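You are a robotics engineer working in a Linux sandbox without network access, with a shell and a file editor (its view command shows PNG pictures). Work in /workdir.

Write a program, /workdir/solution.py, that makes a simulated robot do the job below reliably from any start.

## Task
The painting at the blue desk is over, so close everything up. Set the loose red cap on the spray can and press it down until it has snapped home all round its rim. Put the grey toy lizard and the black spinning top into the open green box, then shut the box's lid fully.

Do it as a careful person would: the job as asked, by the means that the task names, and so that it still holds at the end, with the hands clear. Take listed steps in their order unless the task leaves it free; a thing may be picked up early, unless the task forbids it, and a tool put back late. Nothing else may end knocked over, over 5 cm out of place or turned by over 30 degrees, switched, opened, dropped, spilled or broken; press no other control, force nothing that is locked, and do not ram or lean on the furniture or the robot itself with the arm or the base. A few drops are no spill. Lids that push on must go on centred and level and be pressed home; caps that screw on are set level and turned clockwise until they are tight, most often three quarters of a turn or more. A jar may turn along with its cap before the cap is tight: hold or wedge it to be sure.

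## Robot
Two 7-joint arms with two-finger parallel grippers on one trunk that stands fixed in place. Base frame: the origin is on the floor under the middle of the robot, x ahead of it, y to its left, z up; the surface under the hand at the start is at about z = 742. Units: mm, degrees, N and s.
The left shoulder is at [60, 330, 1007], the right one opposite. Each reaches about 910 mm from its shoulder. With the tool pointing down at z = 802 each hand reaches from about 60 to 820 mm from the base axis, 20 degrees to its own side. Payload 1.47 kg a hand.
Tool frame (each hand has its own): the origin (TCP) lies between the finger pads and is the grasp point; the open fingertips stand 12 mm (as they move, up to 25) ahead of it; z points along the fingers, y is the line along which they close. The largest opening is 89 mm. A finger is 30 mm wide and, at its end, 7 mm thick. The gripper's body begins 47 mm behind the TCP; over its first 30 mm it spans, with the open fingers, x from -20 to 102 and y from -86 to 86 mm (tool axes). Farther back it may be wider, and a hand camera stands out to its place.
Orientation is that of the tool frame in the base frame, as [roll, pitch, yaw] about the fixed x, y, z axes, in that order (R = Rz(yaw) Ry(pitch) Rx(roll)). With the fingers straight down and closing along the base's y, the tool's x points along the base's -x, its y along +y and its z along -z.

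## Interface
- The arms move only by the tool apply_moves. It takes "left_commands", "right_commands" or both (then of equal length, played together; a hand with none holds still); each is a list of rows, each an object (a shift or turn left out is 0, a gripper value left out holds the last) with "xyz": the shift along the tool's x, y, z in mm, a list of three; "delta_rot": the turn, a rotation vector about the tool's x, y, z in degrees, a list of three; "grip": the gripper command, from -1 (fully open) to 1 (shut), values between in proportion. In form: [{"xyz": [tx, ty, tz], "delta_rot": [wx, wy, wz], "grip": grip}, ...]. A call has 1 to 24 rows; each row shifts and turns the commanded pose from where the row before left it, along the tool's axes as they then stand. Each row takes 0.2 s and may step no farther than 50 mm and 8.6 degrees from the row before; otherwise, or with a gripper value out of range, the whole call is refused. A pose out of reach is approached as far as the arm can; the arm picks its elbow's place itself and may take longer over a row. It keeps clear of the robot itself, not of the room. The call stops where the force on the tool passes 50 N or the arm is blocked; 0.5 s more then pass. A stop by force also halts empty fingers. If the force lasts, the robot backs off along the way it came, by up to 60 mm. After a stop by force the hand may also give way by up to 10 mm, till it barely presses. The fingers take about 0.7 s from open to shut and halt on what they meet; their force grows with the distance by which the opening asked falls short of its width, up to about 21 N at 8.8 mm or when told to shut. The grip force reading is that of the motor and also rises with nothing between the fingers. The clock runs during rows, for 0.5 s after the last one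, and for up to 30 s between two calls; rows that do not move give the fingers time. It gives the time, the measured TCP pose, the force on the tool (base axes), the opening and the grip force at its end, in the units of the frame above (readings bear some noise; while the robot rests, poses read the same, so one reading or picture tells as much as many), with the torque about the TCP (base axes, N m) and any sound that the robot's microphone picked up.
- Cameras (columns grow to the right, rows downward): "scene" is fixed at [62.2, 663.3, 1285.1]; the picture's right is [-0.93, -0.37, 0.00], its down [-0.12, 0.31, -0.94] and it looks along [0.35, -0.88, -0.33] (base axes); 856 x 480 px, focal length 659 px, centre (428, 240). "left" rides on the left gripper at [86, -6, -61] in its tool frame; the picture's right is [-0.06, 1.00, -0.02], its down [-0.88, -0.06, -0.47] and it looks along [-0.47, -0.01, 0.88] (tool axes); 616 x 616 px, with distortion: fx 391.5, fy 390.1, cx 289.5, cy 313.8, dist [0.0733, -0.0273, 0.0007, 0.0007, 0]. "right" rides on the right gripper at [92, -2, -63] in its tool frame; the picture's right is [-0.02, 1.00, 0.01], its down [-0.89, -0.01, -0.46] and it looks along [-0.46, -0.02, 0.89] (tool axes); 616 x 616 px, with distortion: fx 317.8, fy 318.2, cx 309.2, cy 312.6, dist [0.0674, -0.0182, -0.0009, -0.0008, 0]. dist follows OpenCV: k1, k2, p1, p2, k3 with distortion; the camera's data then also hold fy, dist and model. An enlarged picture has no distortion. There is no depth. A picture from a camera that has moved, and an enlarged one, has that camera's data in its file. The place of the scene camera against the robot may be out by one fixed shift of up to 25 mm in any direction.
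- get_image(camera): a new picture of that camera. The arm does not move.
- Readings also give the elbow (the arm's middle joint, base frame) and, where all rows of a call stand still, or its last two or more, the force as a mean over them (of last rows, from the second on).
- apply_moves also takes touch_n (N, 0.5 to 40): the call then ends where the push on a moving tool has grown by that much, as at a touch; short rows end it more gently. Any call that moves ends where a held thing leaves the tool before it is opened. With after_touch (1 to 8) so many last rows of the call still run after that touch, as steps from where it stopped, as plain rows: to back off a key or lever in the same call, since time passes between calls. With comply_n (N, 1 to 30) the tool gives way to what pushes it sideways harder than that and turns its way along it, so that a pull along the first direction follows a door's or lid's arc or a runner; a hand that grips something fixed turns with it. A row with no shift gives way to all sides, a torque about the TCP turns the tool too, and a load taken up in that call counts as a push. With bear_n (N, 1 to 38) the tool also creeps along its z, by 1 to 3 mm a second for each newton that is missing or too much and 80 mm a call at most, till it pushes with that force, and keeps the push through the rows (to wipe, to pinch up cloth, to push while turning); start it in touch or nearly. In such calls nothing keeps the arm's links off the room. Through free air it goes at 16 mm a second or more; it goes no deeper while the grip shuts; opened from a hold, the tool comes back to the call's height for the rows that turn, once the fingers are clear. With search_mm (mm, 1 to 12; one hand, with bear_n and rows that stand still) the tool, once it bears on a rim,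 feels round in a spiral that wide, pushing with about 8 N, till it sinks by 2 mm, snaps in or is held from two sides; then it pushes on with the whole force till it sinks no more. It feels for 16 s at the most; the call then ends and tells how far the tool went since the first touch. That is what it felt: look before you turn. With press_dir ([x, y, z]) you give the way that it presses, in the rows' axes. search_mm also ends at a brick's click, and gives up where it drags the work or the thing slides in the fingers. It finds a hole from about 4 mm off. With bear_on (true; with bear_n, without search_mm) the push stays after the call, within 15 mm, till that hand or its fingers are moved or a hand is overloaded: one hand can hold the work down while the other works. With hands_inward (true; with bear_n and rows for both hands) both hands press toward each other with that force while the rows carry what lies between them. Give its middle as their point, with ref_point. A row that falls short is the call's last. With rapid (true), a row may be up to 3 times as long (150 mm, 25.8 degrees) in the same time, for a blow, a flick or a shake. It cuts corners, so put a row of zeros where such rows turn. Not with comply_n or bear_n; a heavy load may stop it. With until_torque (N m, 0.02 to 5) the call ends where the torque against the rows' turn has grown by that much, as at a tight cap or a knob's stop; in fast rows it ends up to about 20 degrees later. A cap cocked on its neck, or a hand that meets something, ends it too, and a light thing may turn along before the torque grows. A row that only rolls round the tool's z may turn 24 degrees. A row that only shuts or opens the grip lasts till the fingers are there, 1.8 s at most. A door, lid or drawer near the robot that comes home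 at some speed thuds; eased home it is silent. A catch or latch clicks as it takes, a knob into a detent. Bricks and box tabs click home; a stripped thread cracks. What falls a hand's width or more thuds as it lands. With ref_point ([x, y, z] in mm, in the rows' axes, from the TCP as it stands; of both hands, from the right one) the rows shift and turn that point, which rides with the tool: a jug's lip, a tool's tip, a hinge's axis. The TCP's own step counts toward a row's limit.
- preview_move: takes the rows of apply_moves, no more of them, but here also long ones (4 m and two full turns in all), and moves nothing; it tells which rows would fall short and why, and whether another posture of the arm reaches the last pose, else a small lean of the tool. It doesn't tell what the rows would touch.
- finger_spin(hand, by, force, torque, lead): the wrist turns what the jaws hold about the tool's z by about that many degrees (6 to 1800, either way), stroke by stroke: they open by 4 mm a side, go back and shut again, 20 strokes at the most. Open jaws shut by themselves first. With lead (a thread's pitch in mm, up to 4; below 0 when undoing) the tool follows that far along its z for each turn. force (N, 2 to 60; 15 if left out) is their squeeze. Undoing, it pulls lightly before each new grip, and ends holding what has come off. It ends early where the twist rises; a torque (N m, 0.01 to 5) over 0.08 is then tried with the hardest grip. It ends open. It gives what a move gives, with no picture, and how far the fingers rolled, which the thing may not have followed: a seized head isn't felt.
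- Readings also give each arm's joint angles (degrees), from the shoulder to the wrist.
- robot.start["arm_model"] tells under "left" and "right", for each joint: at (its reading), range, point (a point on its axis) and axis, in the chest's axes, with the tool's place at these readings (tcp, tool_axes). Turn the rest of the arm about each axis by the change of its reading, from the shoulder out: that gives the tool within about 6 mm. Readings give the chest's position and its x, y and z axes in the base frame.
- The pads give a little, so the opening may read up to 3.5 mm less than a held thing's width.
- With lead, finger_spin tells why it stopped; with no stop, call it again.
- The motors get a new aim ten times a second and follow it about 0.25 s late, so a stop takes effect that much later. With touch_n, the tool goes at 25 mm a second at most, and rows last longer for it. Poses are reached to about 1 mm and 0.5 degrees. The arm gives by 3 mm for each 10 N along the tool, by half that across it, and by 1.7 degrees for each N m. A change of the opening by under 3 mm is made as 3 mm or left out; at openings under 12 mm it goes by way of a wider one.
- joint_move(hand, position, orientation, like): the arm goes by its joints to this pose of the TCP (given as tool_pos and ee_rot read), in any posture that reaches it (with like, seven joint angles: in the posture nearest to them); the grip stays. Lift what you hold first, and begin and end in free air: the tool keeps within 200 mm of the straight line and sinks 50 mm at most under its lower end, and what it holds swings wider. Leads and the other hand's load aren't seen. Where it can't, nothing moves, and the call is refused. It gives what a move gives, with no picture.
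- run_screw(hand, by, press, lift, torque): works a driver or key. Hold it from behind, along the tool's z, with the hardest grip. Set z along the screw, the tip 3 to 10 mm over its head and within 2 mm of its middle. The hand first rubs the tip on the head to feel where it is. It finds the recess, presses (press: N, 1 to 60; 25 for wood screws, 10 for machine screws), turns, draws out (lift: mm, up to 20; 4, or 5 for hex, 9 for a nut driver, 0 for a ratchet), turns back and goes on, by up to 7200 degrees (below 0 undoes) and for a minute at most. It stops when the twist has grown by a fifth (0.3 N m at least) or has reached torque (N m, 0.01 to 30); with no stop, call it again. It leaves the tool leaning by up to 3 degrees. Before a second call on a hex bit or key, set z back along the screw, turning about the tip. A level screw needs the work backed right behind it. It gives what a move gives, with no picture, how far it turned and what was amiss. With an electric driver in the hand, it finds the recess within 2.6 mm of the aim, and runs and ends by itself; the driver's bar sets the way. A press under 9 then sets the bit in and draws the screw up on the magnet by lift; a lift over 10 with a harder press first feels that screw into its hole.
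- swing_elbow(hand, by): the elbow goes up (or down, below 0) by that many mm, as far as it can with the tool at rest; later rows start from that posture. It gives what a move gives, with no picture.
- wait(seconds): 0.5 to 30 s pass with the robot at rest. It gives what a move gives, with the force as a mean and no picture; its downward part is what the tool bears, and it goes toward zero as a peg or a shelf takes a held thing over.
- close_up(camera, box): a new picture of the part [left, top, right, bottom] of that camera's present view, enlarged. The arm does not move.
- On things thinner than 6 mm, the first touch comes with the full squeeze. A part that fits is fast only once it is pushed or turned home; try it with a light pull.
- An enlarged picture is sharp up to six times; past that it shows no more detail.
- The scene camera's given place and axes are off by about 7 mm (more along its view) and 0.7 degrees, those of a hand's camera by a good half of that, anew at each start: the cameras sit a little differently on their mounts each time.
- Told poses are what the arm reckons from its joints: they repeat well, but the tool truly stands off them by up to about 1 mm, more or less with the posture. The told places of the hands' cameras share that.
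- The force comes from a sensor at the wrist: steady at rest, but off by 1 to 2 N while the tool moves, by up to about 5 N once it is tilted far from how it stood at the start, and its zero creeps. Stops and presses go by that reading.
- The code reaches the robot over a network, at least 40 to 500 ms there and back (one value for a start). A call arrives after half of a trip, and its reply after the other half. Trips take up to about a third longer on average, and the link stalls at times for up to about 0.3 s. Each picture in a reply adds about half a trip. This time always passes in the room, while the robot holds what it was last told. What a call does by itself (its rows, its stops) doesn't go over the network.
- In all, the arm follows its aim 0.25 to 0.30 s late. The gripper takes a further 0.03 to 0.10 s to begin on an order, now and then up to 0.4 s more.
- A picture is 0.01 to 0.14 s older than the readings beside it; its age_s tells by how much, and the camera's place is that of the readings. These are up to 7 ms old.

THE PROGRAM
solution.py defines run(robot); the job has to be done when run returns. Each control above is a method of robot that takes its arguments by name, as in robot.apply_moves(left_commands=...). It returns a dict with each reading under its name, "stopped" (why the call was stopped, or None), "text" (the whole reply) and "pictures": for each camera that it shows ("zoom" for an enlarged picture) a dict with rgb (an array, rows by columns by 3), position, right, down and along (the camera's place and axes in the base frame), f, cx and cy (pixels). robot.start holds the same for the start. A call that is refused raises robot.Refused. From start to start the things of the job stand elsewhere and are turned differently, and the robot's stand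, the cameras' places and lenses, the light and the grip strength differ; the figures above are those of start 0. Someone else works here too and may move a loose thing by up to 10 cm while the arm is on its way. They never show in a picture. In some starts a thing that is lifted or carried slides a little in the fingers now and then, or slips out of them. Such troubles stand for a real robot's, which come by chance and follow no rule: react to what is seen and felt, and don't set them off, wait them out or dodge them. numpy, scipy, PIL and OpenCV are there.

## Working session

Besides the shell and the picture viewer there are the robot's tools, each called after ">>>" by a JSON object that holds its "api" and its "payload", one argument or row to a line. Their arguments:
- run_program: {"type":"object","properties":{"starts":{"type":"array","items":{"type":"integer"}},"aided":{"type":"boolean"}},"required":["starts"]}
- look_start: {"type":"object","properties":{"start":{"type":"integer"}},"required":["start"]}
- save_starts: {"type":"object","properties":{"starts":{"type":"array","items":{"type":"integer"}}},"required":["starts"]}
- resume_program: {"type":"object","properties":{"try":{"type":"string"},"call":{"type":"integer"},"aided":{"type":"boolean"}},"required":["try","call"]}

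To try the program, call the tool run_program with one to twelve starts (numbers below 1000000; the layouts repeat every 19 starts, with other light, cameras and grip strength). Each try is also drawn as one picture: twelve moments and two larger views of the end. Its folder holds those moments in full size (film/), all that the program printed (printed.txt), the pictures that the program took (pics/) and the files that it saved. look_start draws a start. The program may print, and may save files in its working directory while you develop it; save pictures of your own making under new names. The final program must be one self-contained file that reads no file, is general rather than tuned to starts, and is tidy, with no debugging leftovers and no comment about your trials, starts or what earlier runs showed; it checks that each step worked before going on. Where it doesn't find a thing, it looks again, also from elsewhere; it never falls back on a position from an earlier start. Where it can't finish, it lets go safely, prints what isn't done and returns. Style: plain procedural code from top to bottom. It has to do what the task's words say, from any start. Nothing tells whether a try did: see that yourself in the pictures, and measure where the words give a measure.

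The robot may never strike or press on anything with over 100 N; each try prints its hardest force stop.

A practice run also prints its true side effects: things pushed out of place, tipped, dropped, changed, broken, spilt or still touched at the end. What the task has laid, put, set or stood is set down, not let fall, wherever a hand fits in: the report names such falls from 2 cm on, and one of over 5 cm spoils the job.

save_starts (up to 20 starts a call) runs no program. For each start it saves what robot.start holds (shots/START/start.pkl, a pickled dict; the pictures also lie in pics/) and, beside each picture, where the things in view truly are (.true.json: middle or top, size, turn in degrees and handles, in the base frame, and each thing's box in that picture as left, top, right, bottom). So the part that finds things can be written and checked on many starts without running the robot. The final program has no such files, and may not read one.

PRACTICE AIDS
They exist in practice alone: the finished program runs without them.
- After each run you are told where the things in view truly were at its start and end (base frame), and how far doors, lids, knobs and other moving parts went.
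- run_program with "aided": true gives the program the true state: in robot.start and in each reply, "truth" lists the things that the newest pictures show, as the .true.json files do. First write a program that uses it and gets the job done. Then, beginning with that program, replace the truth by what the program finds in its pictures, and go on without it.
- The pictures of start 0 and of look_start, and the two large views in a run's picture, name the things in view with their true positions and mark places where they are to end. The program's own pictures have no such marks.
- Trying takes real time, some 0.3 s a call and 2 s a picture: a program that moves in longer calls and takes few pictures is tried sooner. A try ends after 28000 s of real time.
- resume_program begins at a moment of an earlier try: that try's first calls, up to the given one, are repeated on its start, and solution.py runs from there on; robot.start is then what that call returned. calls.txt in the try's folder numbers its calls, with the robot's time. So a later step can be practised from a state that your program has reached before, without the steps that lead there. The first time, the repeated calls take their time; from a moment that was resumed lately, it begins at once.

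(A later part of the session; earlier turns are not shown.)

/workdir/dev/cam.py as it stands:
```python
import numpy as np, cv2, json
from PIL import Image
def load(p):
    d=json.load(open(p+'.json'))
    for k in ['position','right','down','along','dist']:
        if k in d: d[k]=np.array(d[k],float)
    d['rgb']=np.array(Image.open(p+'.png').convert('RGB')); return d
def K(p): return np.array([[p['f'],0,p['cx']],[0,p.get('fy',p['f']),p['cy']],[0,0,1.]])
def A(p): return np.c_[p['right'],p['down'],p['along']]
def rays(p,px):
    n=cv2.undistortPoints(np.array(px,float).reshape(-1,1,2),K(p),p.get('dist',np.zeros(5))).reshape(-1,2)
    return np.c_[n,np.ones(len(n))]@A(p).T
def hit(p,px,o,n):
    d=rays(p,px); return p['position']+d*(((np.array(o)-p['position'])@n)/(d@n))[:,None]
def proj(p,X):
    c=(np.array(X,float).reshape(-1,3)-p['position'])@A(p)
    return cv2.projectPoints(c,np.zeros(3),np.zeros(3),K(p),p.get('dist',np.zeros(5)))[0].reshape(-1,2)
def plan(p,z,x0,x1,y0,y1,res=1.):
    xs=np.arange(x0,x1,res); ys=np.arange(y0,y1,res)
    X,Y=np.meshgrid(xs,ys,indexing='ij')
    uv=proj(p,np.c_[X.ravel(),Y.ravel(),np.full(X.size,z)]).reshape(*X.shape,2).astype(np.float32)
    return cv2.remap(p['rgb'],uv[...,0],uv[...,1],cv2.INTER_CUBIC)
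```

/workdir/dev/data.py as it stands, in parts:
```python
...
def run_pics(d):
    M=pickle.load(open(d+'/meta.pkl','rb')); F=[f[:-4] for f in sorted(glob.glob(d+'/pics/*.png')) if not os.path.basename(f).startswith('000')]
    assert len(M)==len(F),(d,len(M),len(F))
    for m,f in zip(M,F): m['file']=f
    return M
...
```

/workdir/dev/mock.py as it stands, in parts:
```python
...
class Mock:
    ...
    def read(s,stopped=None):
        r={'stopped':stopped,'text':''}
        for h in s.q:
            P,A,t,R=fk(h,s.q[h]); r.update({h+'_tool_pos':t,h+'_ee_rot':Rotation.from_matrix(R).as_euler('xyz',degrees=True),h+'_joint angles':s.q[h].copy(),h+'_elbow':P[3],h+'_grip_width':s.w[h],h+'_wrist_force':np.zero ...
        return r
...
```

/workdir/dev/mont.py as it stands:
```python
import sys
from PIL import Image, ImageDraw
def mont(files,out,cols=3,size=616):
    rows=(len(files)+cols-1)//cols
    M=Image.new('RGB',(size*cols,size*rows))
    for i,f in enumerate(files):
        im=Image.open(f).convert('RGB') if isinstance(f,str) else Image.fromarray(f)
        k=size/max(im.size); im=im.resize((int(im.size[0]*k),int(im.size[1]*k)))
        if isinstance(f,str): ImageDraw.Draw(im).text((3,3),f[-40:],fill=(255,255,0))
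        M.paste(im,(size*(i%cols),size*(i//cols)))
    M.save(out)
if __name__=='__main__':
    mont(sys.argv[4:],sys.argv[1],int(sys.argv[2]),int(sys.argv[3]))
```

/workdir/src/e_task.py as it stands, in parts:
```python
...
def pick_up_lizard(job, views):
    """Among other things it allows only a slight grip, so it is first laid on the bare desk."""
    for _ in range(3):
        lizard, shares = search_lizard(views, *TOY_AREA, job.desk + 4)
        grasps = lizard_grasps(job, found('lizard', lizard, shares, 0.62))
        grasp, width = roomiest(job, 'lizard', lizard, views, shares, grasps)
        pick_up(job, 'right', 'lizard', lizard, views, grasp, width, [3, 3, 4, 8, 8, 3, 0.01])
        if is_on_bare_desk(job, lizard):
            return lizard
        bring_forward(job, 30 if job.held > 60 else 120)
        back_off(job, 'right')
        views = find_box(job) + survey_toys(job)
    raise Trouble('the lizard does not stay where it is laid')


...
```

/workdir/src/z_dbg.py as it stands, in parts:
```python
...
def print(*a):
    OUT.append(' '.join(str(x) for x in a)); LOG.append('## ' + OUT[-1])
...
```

```bash
cd /workdir/dev && export OMP_NUM_THREADS=1 && cat world.py | head -50; sed -n 1,200p mock.py
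```

```text
import json,glob,pickle,numpy as np
def world(s):
    T={}; liz={}
    for f in sorted(glob.glob(f'/workdir/shots/{s}/pics/*true.json')):
        for t in json.load(open(f))['things']:
            T[t['name']]=t
            if t['name']=='toy lizard': liz[t['centre'][0]]=t
    if liz: T['grey']=liz[max(liz)]
    for d in sorted(glob.glob(f'/workdir/runs/0[1-3]*_start{s}/meta.pkl'))[::-1]:
        for m in pickle.load(open(d,'rb')):
            for k,t in m['truth'].items(): T.setdefault(k,t)
    return T
if __name__=='__main__':
    W={}
    for s in range(60):
        T=world(s); S=pickle.load(open(f'/workdir/shots/{s}/start.pkl','rb')); S.pop('pictures')
        miss=[k for k in ('lid','spray can','green parts box','grey','spinning top','spool feeder lid') if k not in T]
        if miss: print(s,miss); continue
        W[s]=T,S
    pickle.dump(W,open('worlds.pkl','wb'))
    for l in range(19):
        print(l,' | '.join(f"{W[s][0]['green parts box']['centre'][0]:.0f},{W[s][0]['green parts box']['centre'][1]:.0f},{W[s][0]['green parts box']['yaw']+90:.0f}" for s in W if s%19==l),' || ',[ (W[s][0]['spool feeder lid']['centre'][:2],W[s][0]['spool feeder lid']['axis'][0]) for s in W if s%19==l][:2])
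"""Kinematics-only run of the whole program; perception replaced by truth."""
import sys,collections,os
from arm import *
import arm
W=pickle.load(open('/workdir/dev/worlds.pkl','rb'))
SRC=sys.argv[3] if len(sys.argv)>3 else '/workdir/src'
G={}
for f in 'a_head b_motion c_camera c_shapes c_things d_hands e_task'.split(): exec(compile(open(f'{SRC}/{f}.py').read(),f,'exec'),G)
from types import SimpleNamespace as NS
from scipy.spatial.transform import Rotation
g=NS(**G); UP=g.UP
import opt_box2 as ob,functools
hand_pts=functools.lru_cache(None)(lambda w:ob.hand(w)[::2])
ROOM={}
def ceil(p):
    y=(p[...,:2]-ROOM['o'])@ROOM['y']+53
    return ((1456+ROOM['z']-742+0.724*(y+205))-p[...,2])*0.81
HP=g.hand_points(60)
def chain():
    f=sys._getframe(); c={}
    while f:
        if f.f_code.co_filename in ('d_hands','e_task','b_motion'): c.setdefault(f.f_code.co_name,f)
        f=f.f_back
    return c
def tag():
    c=chain(); return '<'.join(f'{k}:{f.f_lineno}' for k,f in c.items() if k not in('play','move','feel','carry','note','went_well','persist','run','survey','grip'))[:60]
class Mock:
    class Refused(Exception): pass
    def __init__(s,S,rng,slip):
        s.q={h:np.array(S[h+'_joint angles'],float) for h in('left','right')}; s.w={'left':88.7,'right':88.7}; s.rec=[]; s.rng=rng; s.slip=slip; s.start=s.read(); s.start['arm_model']=S['arm_model']; s.log=[]; s.rows=0
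    def read(s,stopped=None):
        r={'stopped':stopped,'text':''}
        for h in s.q:
            P,A,t,R=fk(h,s.q[h]); r.update({h+'_tool_pos':t,h+'_ee_rot':Rotation.from_matrix(R).as_euler('xyz',degrees=True),h+'_joint angles':s.q[h].copy(),h+'_elbow':P[3],h+'_grip_width':s.w[h],h+'_wrist_force':np.zeros(3)})
        return r
    def mark(s,h,tg):
        P,A,t,R=fk(h,s.q[h]); lo,hi=MOD[h]['range'].T; m=np.minimum(s.q[h]-lo,hi-s.q[h])
        bc=40
        if h=='right' and 'shut_lid' not in tg and np.linalg.norm(t-s.things['box'][:3])<330:
            X=g.relative(s.things['box'],t+np.r_[hand_pts(int(s.w[h])),s.toy]@R.T)+ob.O; bc=ob.ni.map_coordinates(ob.D,X.T,order=1,cval=40).min()
        s.rec.append((h,tg,np.r_[m,np.linalg.norm([P[3][0]+60,P[3][1],max(P[3][2]-980,0)])-80,bc,min(ceil(P[3]),ceil(P[4]))-52,ceil(t+HP@R.T).min(),swivel(P)*(1 if h=='right' else -1)],t))
    def apply_moves(s,left_commands=None,right_commands=None,**kw):
        h='left' if left_commands else 'right'; rows=left_commands or right_commands; _,_,p,R=fk(h,s.q[h]); tg=tag(); c=chain(); n0=len(s.rec); lo,hi=MOD[h]['range'].T; stopped=None
        for k,row in enumerate(rows):
            if 'grip' in row: s.w[h]=(1-row['grip'])*44.35+(12 if s.gripping else 0)
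            d=np.array(row.get('xyz',[0,0,0]),float); w=np.radians(row.get('delta_rot',[0,0,0]))
            if not(d.any() or w.any()): continue
            s.rows+=1; n=int(max(np.linalg.norm(d)/12,np.linalg.norm(w)/.05))+1; d=R@d
            for _ in range(n):
                p=p+d/n; R=R@rod(w/n); q=step(h,s.q[h],p,R); bad=(q<lo)|(q>hi)
                if bad.any(): q=step(h,s.q[h],p,R,np.where(bad,1e-4,1.))
                s.q[h]=np.clip(s.q[h]+np.clip(q-s.q[h],-15,15),lo,hi)
            if k==len(rows)-1: s.q[h]=np.clip(step(h,s.q[h],p,R),lo,hi)
            s.mark(h,tg)
            if 'carry' in c and s.rng.random()<s.slip: s.drop(c,p); s.w[h]-=12; stopped='the held thing left the tool'; break
        s.log.append((h,tg,np.int32(p),np.int32(s.q[h]),np.int32(np.r_[np.min([x[2][-5:-1] for x in s.rec[n0:]],0),s.rec[-1][2][-1]]) if s.rec[n0:] else 0,stopped))
        return s.read(stopped)
    gripping=False; toy=np.zeros((0,3))
    def drop(s,c,p):
        s.toy=s.toy[:0]
        name='cap' if 'cap_the_can' in c else c['stow'].f_locals['pick_up_toy'].__name__[8:]; t=s.things[name]
        t[:2]=p[:2]+s.rng.normal(0,15 if name=='lizard' else 35,2); t[5]=s.rng.uniform(0,360); b=s.things['box']
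        if name!='cap' and t[1]>b[1]-130: t[1]=b[1]-130-s.rng.uniform(0,60)
        t[0]=max(t[0],250)
        if name=='top' and s.rng.random()<.5: t[2]=s.desk+24; t[3:5]=71*g.heading(t[5])[:2]
        if name=='cap' and s.rng.random()<.3: t[2]=s.desk+32; t[3:5]=90*g.heading(t[5])[:2]; t[5]=0
    def swing_elbow(s,hand,by):
        h=hand; P,A,p,R=fk(h,s.q[h]); z=P[3][2]+by; tg=tag(); lo,hi=MOD[h]['range'].T
        for _ in range(80):
            P,A,t,_=fk(h,s.q[h]); J=np.r_[cross(A,t-P).T/300,A.T]; n=np.linalg.svd(J)[2][6]; dz=np.radians((cross(A[:3],P[3]-P[:3]).T@n[:3])[2])
            if abs(z-P[3][2])<3 or abs(dz)<.05: break
            q=step(h,s.q[h]+n*np.clip((z-P[3][2])/dz,-3,3),p,R)
            if (q<lo).any() or (q>hi).any(): break
            s.q[h]=q
        s.mark(h,tg); s.log.append((h,'swing '+tg,np.int32(p),np.int32(s.q[h]),np.int32(s.rec[-1][2][-5:]),None)); return s.read()
    def wait(s,**k): return s.read()
    def joint_move(s,hand,like,**k): s.q[hand]=np.array(like,float); return s.read()
ONE=np.ones(6)
def play_one(seed,slip=None,wide=True):
    rng=np.random.default_rng(seed); T,S=W[list(W)[seed%len(W)]]; desk=T['spray can']['foot_top_z'][0]; D=T['spray can']['size'][2]/2.7
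    r=Mock(S,rng,(0.02 if rng.random()<.5 else 0) if slip is None else slip); r.desk=desk; b=T['green parts box']; xy=lambda k:np.array(T[k]['centre'][:2])
    th=r.things=dict(cap=g.upright([*xy('lid'),desk+.39*D],0,D),can=g.upright([*xy('spray can'),desk],0,D),box=g.upright([*xy('green parts box'),desk]+2.5*g.heading(b['yaw']+90),b['yaw']+90),
        lizard=g.upright([*xy('grey'),desk+4],T['grey']['yaw']+180),top=g.upright([*xy('spinning top'),desk+44]))
    f=T['spool feeder lid']; ROOM.update(o=np.array(f['centre'][:2]),y=g.unit(np.array(f['axis'][:2])),z=desk)
    if wide: th['box'][[0,1,5]]+=rng.uniform(-1,1,3)*[15,20,6]
    shove=rng.choice(['cap','lizard','top','','','','']); r.inbox=set(); out=[]
    def confirm(job,hand,name,thing):
        nonlocal shove
        if name==shove and 'pick_up' in chain():
            shove=''; th[name][:2]+=rng.uniform(40,100)*g.heading(rng.uniform(0,360))[:2]; raise g.Trouble('shoved')
        return NS(pose=g.present(job,hand))
    def clearest(job,grasps,space,*d):
        return min(grasps,key=lambda x:x[2]+(rng.uniform(0,60) if len(grasps)>15 else rng.uniform(0,15))+100*sum(np.exp(-np.sum(((x[0]-o)/[8,8,8,12,12,25])**2)) for o in job.failed))[:2]
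    def feel(job,hand,*p,**k):
        d=g.feel(job,hand,*p,**{**k,'step':12}); who=sys._getframe(1).f_code.co_name
        return 10 if who=='press_cap_home' or who=='shut_lid' and k else d
    def grip(job,hand,o,gently=False):
        r.gripping=gently and o<r.w[hand]; w=g.grip(job,hand,o); r.gripping=False
        c=chain()
        r.toy=r.toy[:0]
        if 'pick_up' in c and gently and hand=='right':
            n=c['pick_up'].f_locals['name']; _,_,p,R=fk(hand,r.q[hand]); r.toy=(g.placed(th[n],g.OUTLINES[n](np.array([0,1,-300.]))[:,0])-p)@R; r.grasp=n,g.present(job,hand)
        if 'let_go' in c and 'back_off' in c and hand=='right' and hasattr(r,'grasp'): th[r.grasp[0]][:]=g.moved(th[r.grasp[0]],r.grasp[1],g.present(job,hand))
        if 'let_go' in c and 'put_in_box' in c: r.inbox.add(c['stow'].f_locals['side'])
        return w
    def press(job,hand,f,sound): job.heard+=sound
    G.update(look=lambda job,hand:NS(pose=g.present(job,hand)),find_mount=lambda v:ONE,remount=lambda v,m:v,confirm=confirm,clearest=clearest,feel=feel,grip=grip,press=press,
        fit_outline=lambda v,o,t,*a,**k:(t,ONE),cap_in_hand=lambda v,c,gr:g.moved(c,gr,v.pose),blue_desk=lambda v:0,cap_is_crossed=lambda *a:False,hidden=lambda v,b,p:np.zeros(p.shape[:-1],bool),nearness=lambda *a:0,
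        space_round=lambda *a:np.zeros((1,1,1,3)),roomiest=lambda job,n,t,v,s,gr:clearest(job,gr,0),floor_covered=lambda *a:10*len(r.inbox),coloured=lambda *a:0,seen_in=lambda *a:0*ONE,
        print=lambda *a:(out.append(' '.join(a)),r.log.append(out[-1])),**{'search_'+k:(lambda *a,k=k,**kw:(th[k].copy(),ONE)) for k in th})
    G['run'](r); r.out=out; return r
def summary(seed):
    r=play_one(seed); S={}
    for h,tg,v,t in r.rec:
        v=np.r_[v,-v[-1]]; S[h,tg]=np.minimum(S.get((h,tg),v),v)
    return seed,S,r.out,r.rows
if __name__=='__main__':
    if sys.argv[1]=='one':
        r=play_one(int(sys.argv[2])); print(r.things['box'])
        for l in r.log: print(*((l,) if isinstance(l,str) else [x for x in l if x is not None]))
    else:
        import multiprocessing as mp
        R=mp.Pool(2).map(summary,range(int(sys.argv[1]),int(sys.argv[2]))); A=collections.defaultdict(list); C=collections.defaultdict(list)
        for seed,S,out,_ in R:
            for k,v in S.items(): A[k].append(np.r_[v,seed])
            for o in set(re.sub(r'\[.*','',o) for o in out): C[o[:70]].append(seed)
        names='q1 q2 q3 q4 q5 q6 q7 trunk box ceil hceil swivel -swivel'.split(); lim=[8,8,8,8,8,8,6,20,3,30,10,-999,-110]
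        for k,v in sorted(A.items()):
            if k[0][0] not in os.environ.get('H','lr'): continue
            v=np.array(v); bad=[f'{n} {v[:,i].min():.0f} (#{int(v[v[:,i].argmin(),-1])}, {(v[:,i]<lim[i]).sum()}/{len(v)})' for i,n in enumerate(names) if v[:,i].min()<lim[i]]
            if bad: print(k[0][0],k[1],*bad,sep=' | ')
        for o,s in sorted(C.items()): print(len(s),o,s[:6])
        print('rows',np.mean([x[3] for x in R]))
```

```bash
cd /workdir/dev && export OMP_NUM_THREADS=1 && cat > t_tray.py <<'E'
import pickle,numpy as np,cv2
W=pickle.load(open('worlds.pkl','rb'))
im=np.full((700,800,3),255,np.uint8)
seen=set()
for s,(T,S) in W.items():
    b=np.array(T['green parts box']['centre'][:2])
    for k,t in T.items():
        c=np.array(t['centre'][:2])-b
        if c[1]<-100 and c[0]<260 and k not in seen: seen.add(k); print(k,c,t['size'],t.get('yaw'))
    if s<19 and 'black tray' in T: print(s,b,np.array(T['black tray']['centre'][:2])-b,T['black tray']['size'],T['black tray'].get('yaw'))
E
python t_tray.py
cat > t2.py <<'E'
from data import *
M=run_pics('/workdir/runs/049_start61'); tags=[m['tag'] for m in M]
ks=[k for k,t in enumerate(tags) if t=='pick_up:lizard' and tags[k-1]!='pick_up:lizard']; k=ks[1]
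ims=[cv2.imread(M[j]['file']+'.png') for j in (k-6,k-5)]
cv2.imwrite('m.png',np.uint8((np.hstack(ims)/255.)**.6*255))
E
python t2.py
```

```text
Traceback (most recent call last):
  File "/workdir/dev/t_tray.py", line 8, in <module>
    c=np.array(t['centre'][:2])-b
               ~^^^^^^^^^^
KeyError: 'centre'
```

View /workdir/dev/m.png

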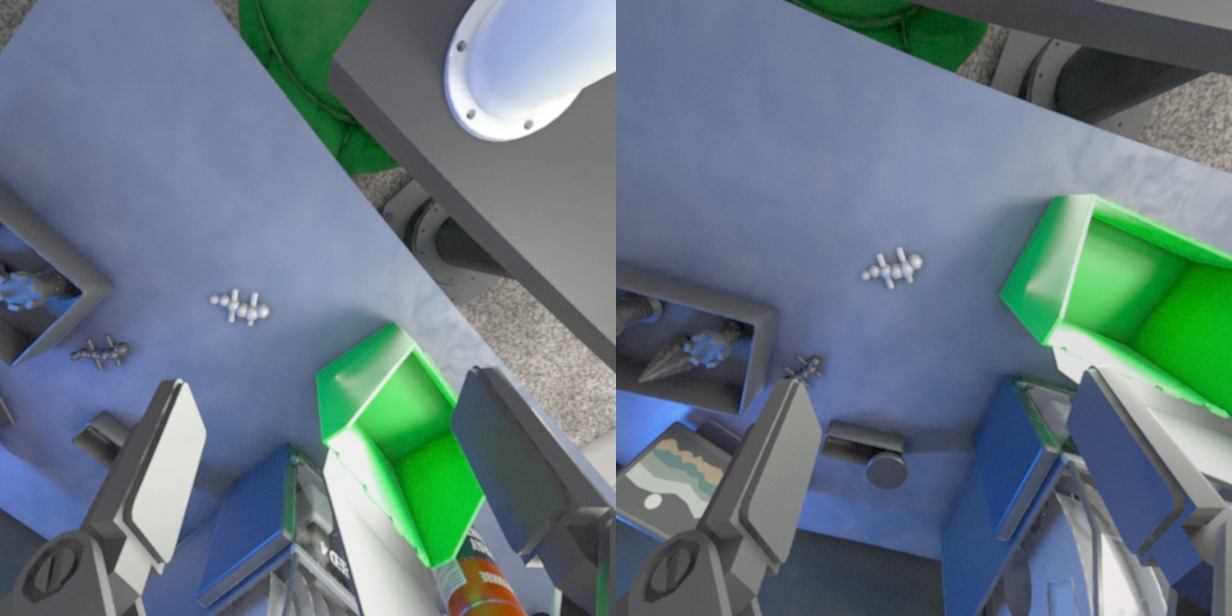

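```bash
cd /workdir/dev && export OMP_NUM_THREADS=1 && time H=r python mock.py 0 160 | cut -c1-220; rm -rf src_x; cp -r ../src src_x; sed -i 's/30 if job.held > 60 else 120/10 if job.held > 60 else 100/' src_x/e_task.py; echo; H=r python mock.py 0 160 src_x | cut -c1-220
```

```text
r | back_off:176 | q1 7 (#116, 4/80) | ceil 28 (#33, 2/80)
r | back_off:176<cap_the_can:149 | q7 0 (#22, 2/9)
r | bring_forward:207<pick_up_lizard:249<stow:303 | q1 0 (#1, 3/160) | box 0 (#49, 4/160) | ceil 16 (#3, 1/160)
r | bring_forward:207<put_in_box:277<stow:303 | q1 6 (#119, 1/160)
r | hand_cap_over:99<cap_the_can:145 | trunk -9 (#54, 2/9) | -swivel -139 (#20, 9/9)
r | look_at_box:175<stow:304 | q7 5 (#123, 1/160)
r | park_right_hand:344<cap_the_can:150 | q7 1 (#33, 3/9) | ceil 29 (#33, 2/9)
r | park_right_hand:344<get_ready:338 | ceil -27 (#6, 145/160) | hceil -12 (#49, 85/160)
r | pick_up:126<pick_up_lizard:246<stow:303 | q1 0 (#116, 12/160) | ceil 21 (#51, 8/160)
r | pick_up:126<pick_up_top:268<stow:303 | q1 3 (#119, 1/160) | ceil 29 (#73, 1/160)
r | pick_up:128<pick_up_lizard:246<stow:303 | q1 0 (#1, 12/160) | box 0 (#25, 1/160)
r | pick_up:128<pick_up_top:268<stow:303 | q1 2 (#119, 1/160)
r | pick_up:137<pick_up_lizard:246<stow:303 | q1 0 (#1, 3/160) | box 3 (#25, 1/160)
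r | pick_up:137<pick_up_top:268<stow:303 | q1 5 (#119, 1/160)
r | pick_up:140<pick_up_lizard:246<stow:303 | q1 0 (#1, 3/160) | box 0 (#136, 5/160)
r | pick_up:140<pick_up_top:268<stow:303 | q1 6 (#119, 1/160) | box 1 (#91, 1/160)
r | put_in_box:287<stow:303 | q7 5 (#83, 1/160) | trunk 2 (#122, 13/160)
r | put_in_box:291<stow:303 | q7 4 (#123, 2/160) | box 1 (#113, 17/160)
r | put_in_box:296<stow:303 | q7 3 (#123, 2/160)
r | set_cap_on_can:67<cap_the_can:145 | q7 2 (#22, 2/9)
r | set_cap_on_can:72<cap_the_can:145 | q7 2 (#22, 2/9)
r | set_cap_on_can:73<cap_the_can:145 | q7 2 (#22, 2/9) | box 1 (#81, 1/9)
r | travel:54<find_box:169<stow:300 | -swivel -117 (#61, 11/160)
r | travel:54<hand_cap_over:89<cap_the_can:145 | ceil 11 (#33, 6/9)
r | travel:54<pick_up:123<pick_up_lizard:246<stow:303 | ceil 18 (#51, 8/160)
r | travel:54<pick_up:123<pick_up_top:268<stow:303 | trunk 17 (#142, 1/160) | ceil 27 (#73, 1/160)
r | travel:54<survey_toys:184<pick_up_lizard:251<stow:303 | ceil 21 (#33, 8/157)
r | travel:54<survey_toys:184<stow:303 | ceil 21 (#33, 8/160)
r | tuck_elbow:180<hand_cap_over:89<cap_the_can:145 | ceil 16 (#33, 5/9)
r | tuck_elbow:180<park_right_hand:343<cap_the_can:150 | q7 0 (#22, 1/9)
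r | tuck_elbow:180<park_right_hand:343<get_ready:338 | q7 0 (#34, 15/92) | ceil -48 (#21, 81/92) | hceil -35 (#41, 49/92)
r | tuck_elbow:180<pick_up:125<pick_up_lizard:246<stow:303 | ceil 27 (#151, 1/160)
r | tuck_elbow:180<put_in_box:288<stow:303 | q7 4 (#123, 1/160)
r | tuck_elbow:180<unwind:198<get_ready:336 | ceil 24 (#16, 3/5)
r | unwind:196<get_ready:336 | ceil 3 (#16, 3/5) | -swivel -117 (#16, 5/5)
160 Done: the can is capped, both toys are in the box, and its lid is shut [0, 1, 2, 3, 4, 5]
26 cap_the_can: shoved [3, 7, 16, 17, 22, 23]
1 cap_the_can: the way down to the cap is blocked [132]
22 cap_the_can: what was held has slipped from the fingers [3, 12, 20, 22, 32, 33]
41 stow: shoved [0, 1, 2, 13, 14, 20]
49 stow: what was held has slipped from the fingers [2, 3, 11, 12, 18, 19]
rows 831.175

r | back_off:176 | q1 7 (#116, 4/80) | ceil 28 (#33, 1/80)
r | back_off:176<cap_the_can:149 | q7 0 (#22, 2/9)
r | bring_forward:207<pick_up_lizard:249<stow:303 | q1 0 (#1, 3/160) | box 0 (#36, 3/160) | ceil 28 (#3, 1/160)
r | hand_cap_over:99<cap_the_can:145 | trunk -9 (#54, 2/9) | -swivel -139 (#20, 9/9)
r | look_at_box:175<stow:304 | q7 5 (#123, 2/160)
r | park_right_hand:344<cap_the_can:150 | q7 1 (#33, 3/9) | ceil 29 (#33, 2/9)
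r | park_right_hand:344<get_ready:338 | ceil -27 (#6, 145/160) | hceil -12 (#49, 85/160)
r | pick_up:126<pick_up_lizard:246<stow:303 | q1 0 (#116, 12/160) | ceil 21 (#51, 8/160)
r | pick_up:126<pick_up_top:268<stow:303 | ceil 29 (#73, 1/160)
r | pick_up:128<pick_up_lizard:246<stow:303 | q1 0 (#1, 12/160)
r | pick_up:137<pick_up_lizard:246<stow:303 | q1 0 (#1, 3/160)
r | pick_up:140<pick_up_lizard:246<stow:303 | q1 0 (#1, 3/160) | box 0 (#3, 4/160)
r | pick_up:140<pick_up_top:268<stow:303 | box 0 (#22, 2/160)
r | put_in_box:279<stow:303 | box 2 (#22, 2/160)
r | put_in_box:287<stow:303 | q7 4 (#83, 1/160) | trunk 5 (#102, 8/160)
r | put_in_box:291<stow:303 | q7 4 (#123, 2/160) | box 1 (#113, 20/160)
r | put_in_box:296<stow:303 | q7 3 (#123, 2/160)
r | set_cap_on_can:67<cap_the_can:145 | q7 2 (#22, 2/9)
r | set_cap_on_can:72<cap_the_can:145 | q7 2 (#22, 2/9)
r | set_cap_on_can:73<cap_the_can:145 | q7 2 (#22, 2/9) | box 1 (#81, 1/9)
r | travel:54<find_box:169<stow:300 | -swivel -117 (#61, 8/160)
r | travel:54<hand_cap_over:89<cap_the_can:145 | ceil 11 (#33, 6/9)
r | travel:54<pick_up:123<pick_up_lizard:246<stow:303 | ceil 18 (#51, 8/160)
r | travel:54<pick_up:123<pick_up_top:268<stow:303 | ceil 22 (#14, 3/160)
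r | travel:54<survey_toys:184<pick_up_lizard:251<stow:303 | ceil 21 (#33, 8/157)
r | travel:54<survey_toys:184<stow:303 | ceil 21 (#33, 8/160)
r | tuck_elbow:180<hand_cap_over:89<cap_the_can:145 | ceil 16 (#33, 5/9)
r | tuck_elbow:180<park_right_hand:343<cap_the_can:150 | q7 0 (#22, 1/9)
r | tuck_elbow:180<park_right_hand:343<get_ready:338 | q7 0 (#34, 15/92) | ceil -48 (#21, 81/92) | hceil -35 (#41, 49/92)
r | tuck_elbow:180<put_in_box:288<stow:303 | q7 4 (#123, 1/160)
r | tuck_elbow:180<unwind:198<get_ready:336 | ceil 24 (#16, 3/5)
r | unwind:196<get_ready:336 | ceil 3 (#16, 3/5) | -swivel -117 (#16, 5/5)
160 Done: the can is capped, both toys are in the box, and its lid is shut [0, 1, 2, 3, 4, 5]
26 cap_the_can: shoved [3, 7, 16, 17, 22, 23]
1 cap_the_can: the way down to the cap is blocked [132]
22 cap_the_can: what was held has slipped from the fingers [3, 12, 20, 22, 32, 33]
41 stow: shoved [0, 1, 2, 13, 14, 20]
47 stow: what was held has slipped from the fingers [2, 3, 11, 12, 18, 19]
rows 827.28125
real	1m29.171s
user	2m48.863s
sys	0m1.246s
```

```bash
cd /workdir && sed -i 's/30 if job.held > 60 else 120/10 if job.held > 60 else 100/' src/e_task.py && bash build.sh && wc -l solution.py && awk 'length>100' solution.py && python - <<'E'
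import ast,re
s=open('/workdir/solution.py').read(); t=ast.parse(s)
names=[n.name for n in t.body if isinstance(n,(ast.FunctionDef,ast.ClassDef))]
for n in t.body:
    if isinstance(n,ast.Assign):
        for x in ast.walk(n.targets[0]):
            if isinstance(x,ast.Name): names.append(x.id)
print([n for n in names if len(re.findall(r'\b'+n+r'\b',s))<2])
for f in t.body:
    if isinstance(f,ast.FunctionDef):
        st={x.id for x in ast.walk(f) if isinstance(x,ast.Name) and isinstance(x.ctx,ast.Store)}|{a.arg for a in f.args.args}
        ld={x.id for x in ast.walk(f) if isinstance(x,ast.Name) and isinstance(x.ctx,ast.Load)}
        if st-ld-{'_'}: print(f.name,st-ld)
print(re.findall(r'open\(|truth|pickle',s))
E
cp solution.py dev/solution_050.py
```

```text
1234 ../solution.py
1234 solution.py
['run']
[]
```

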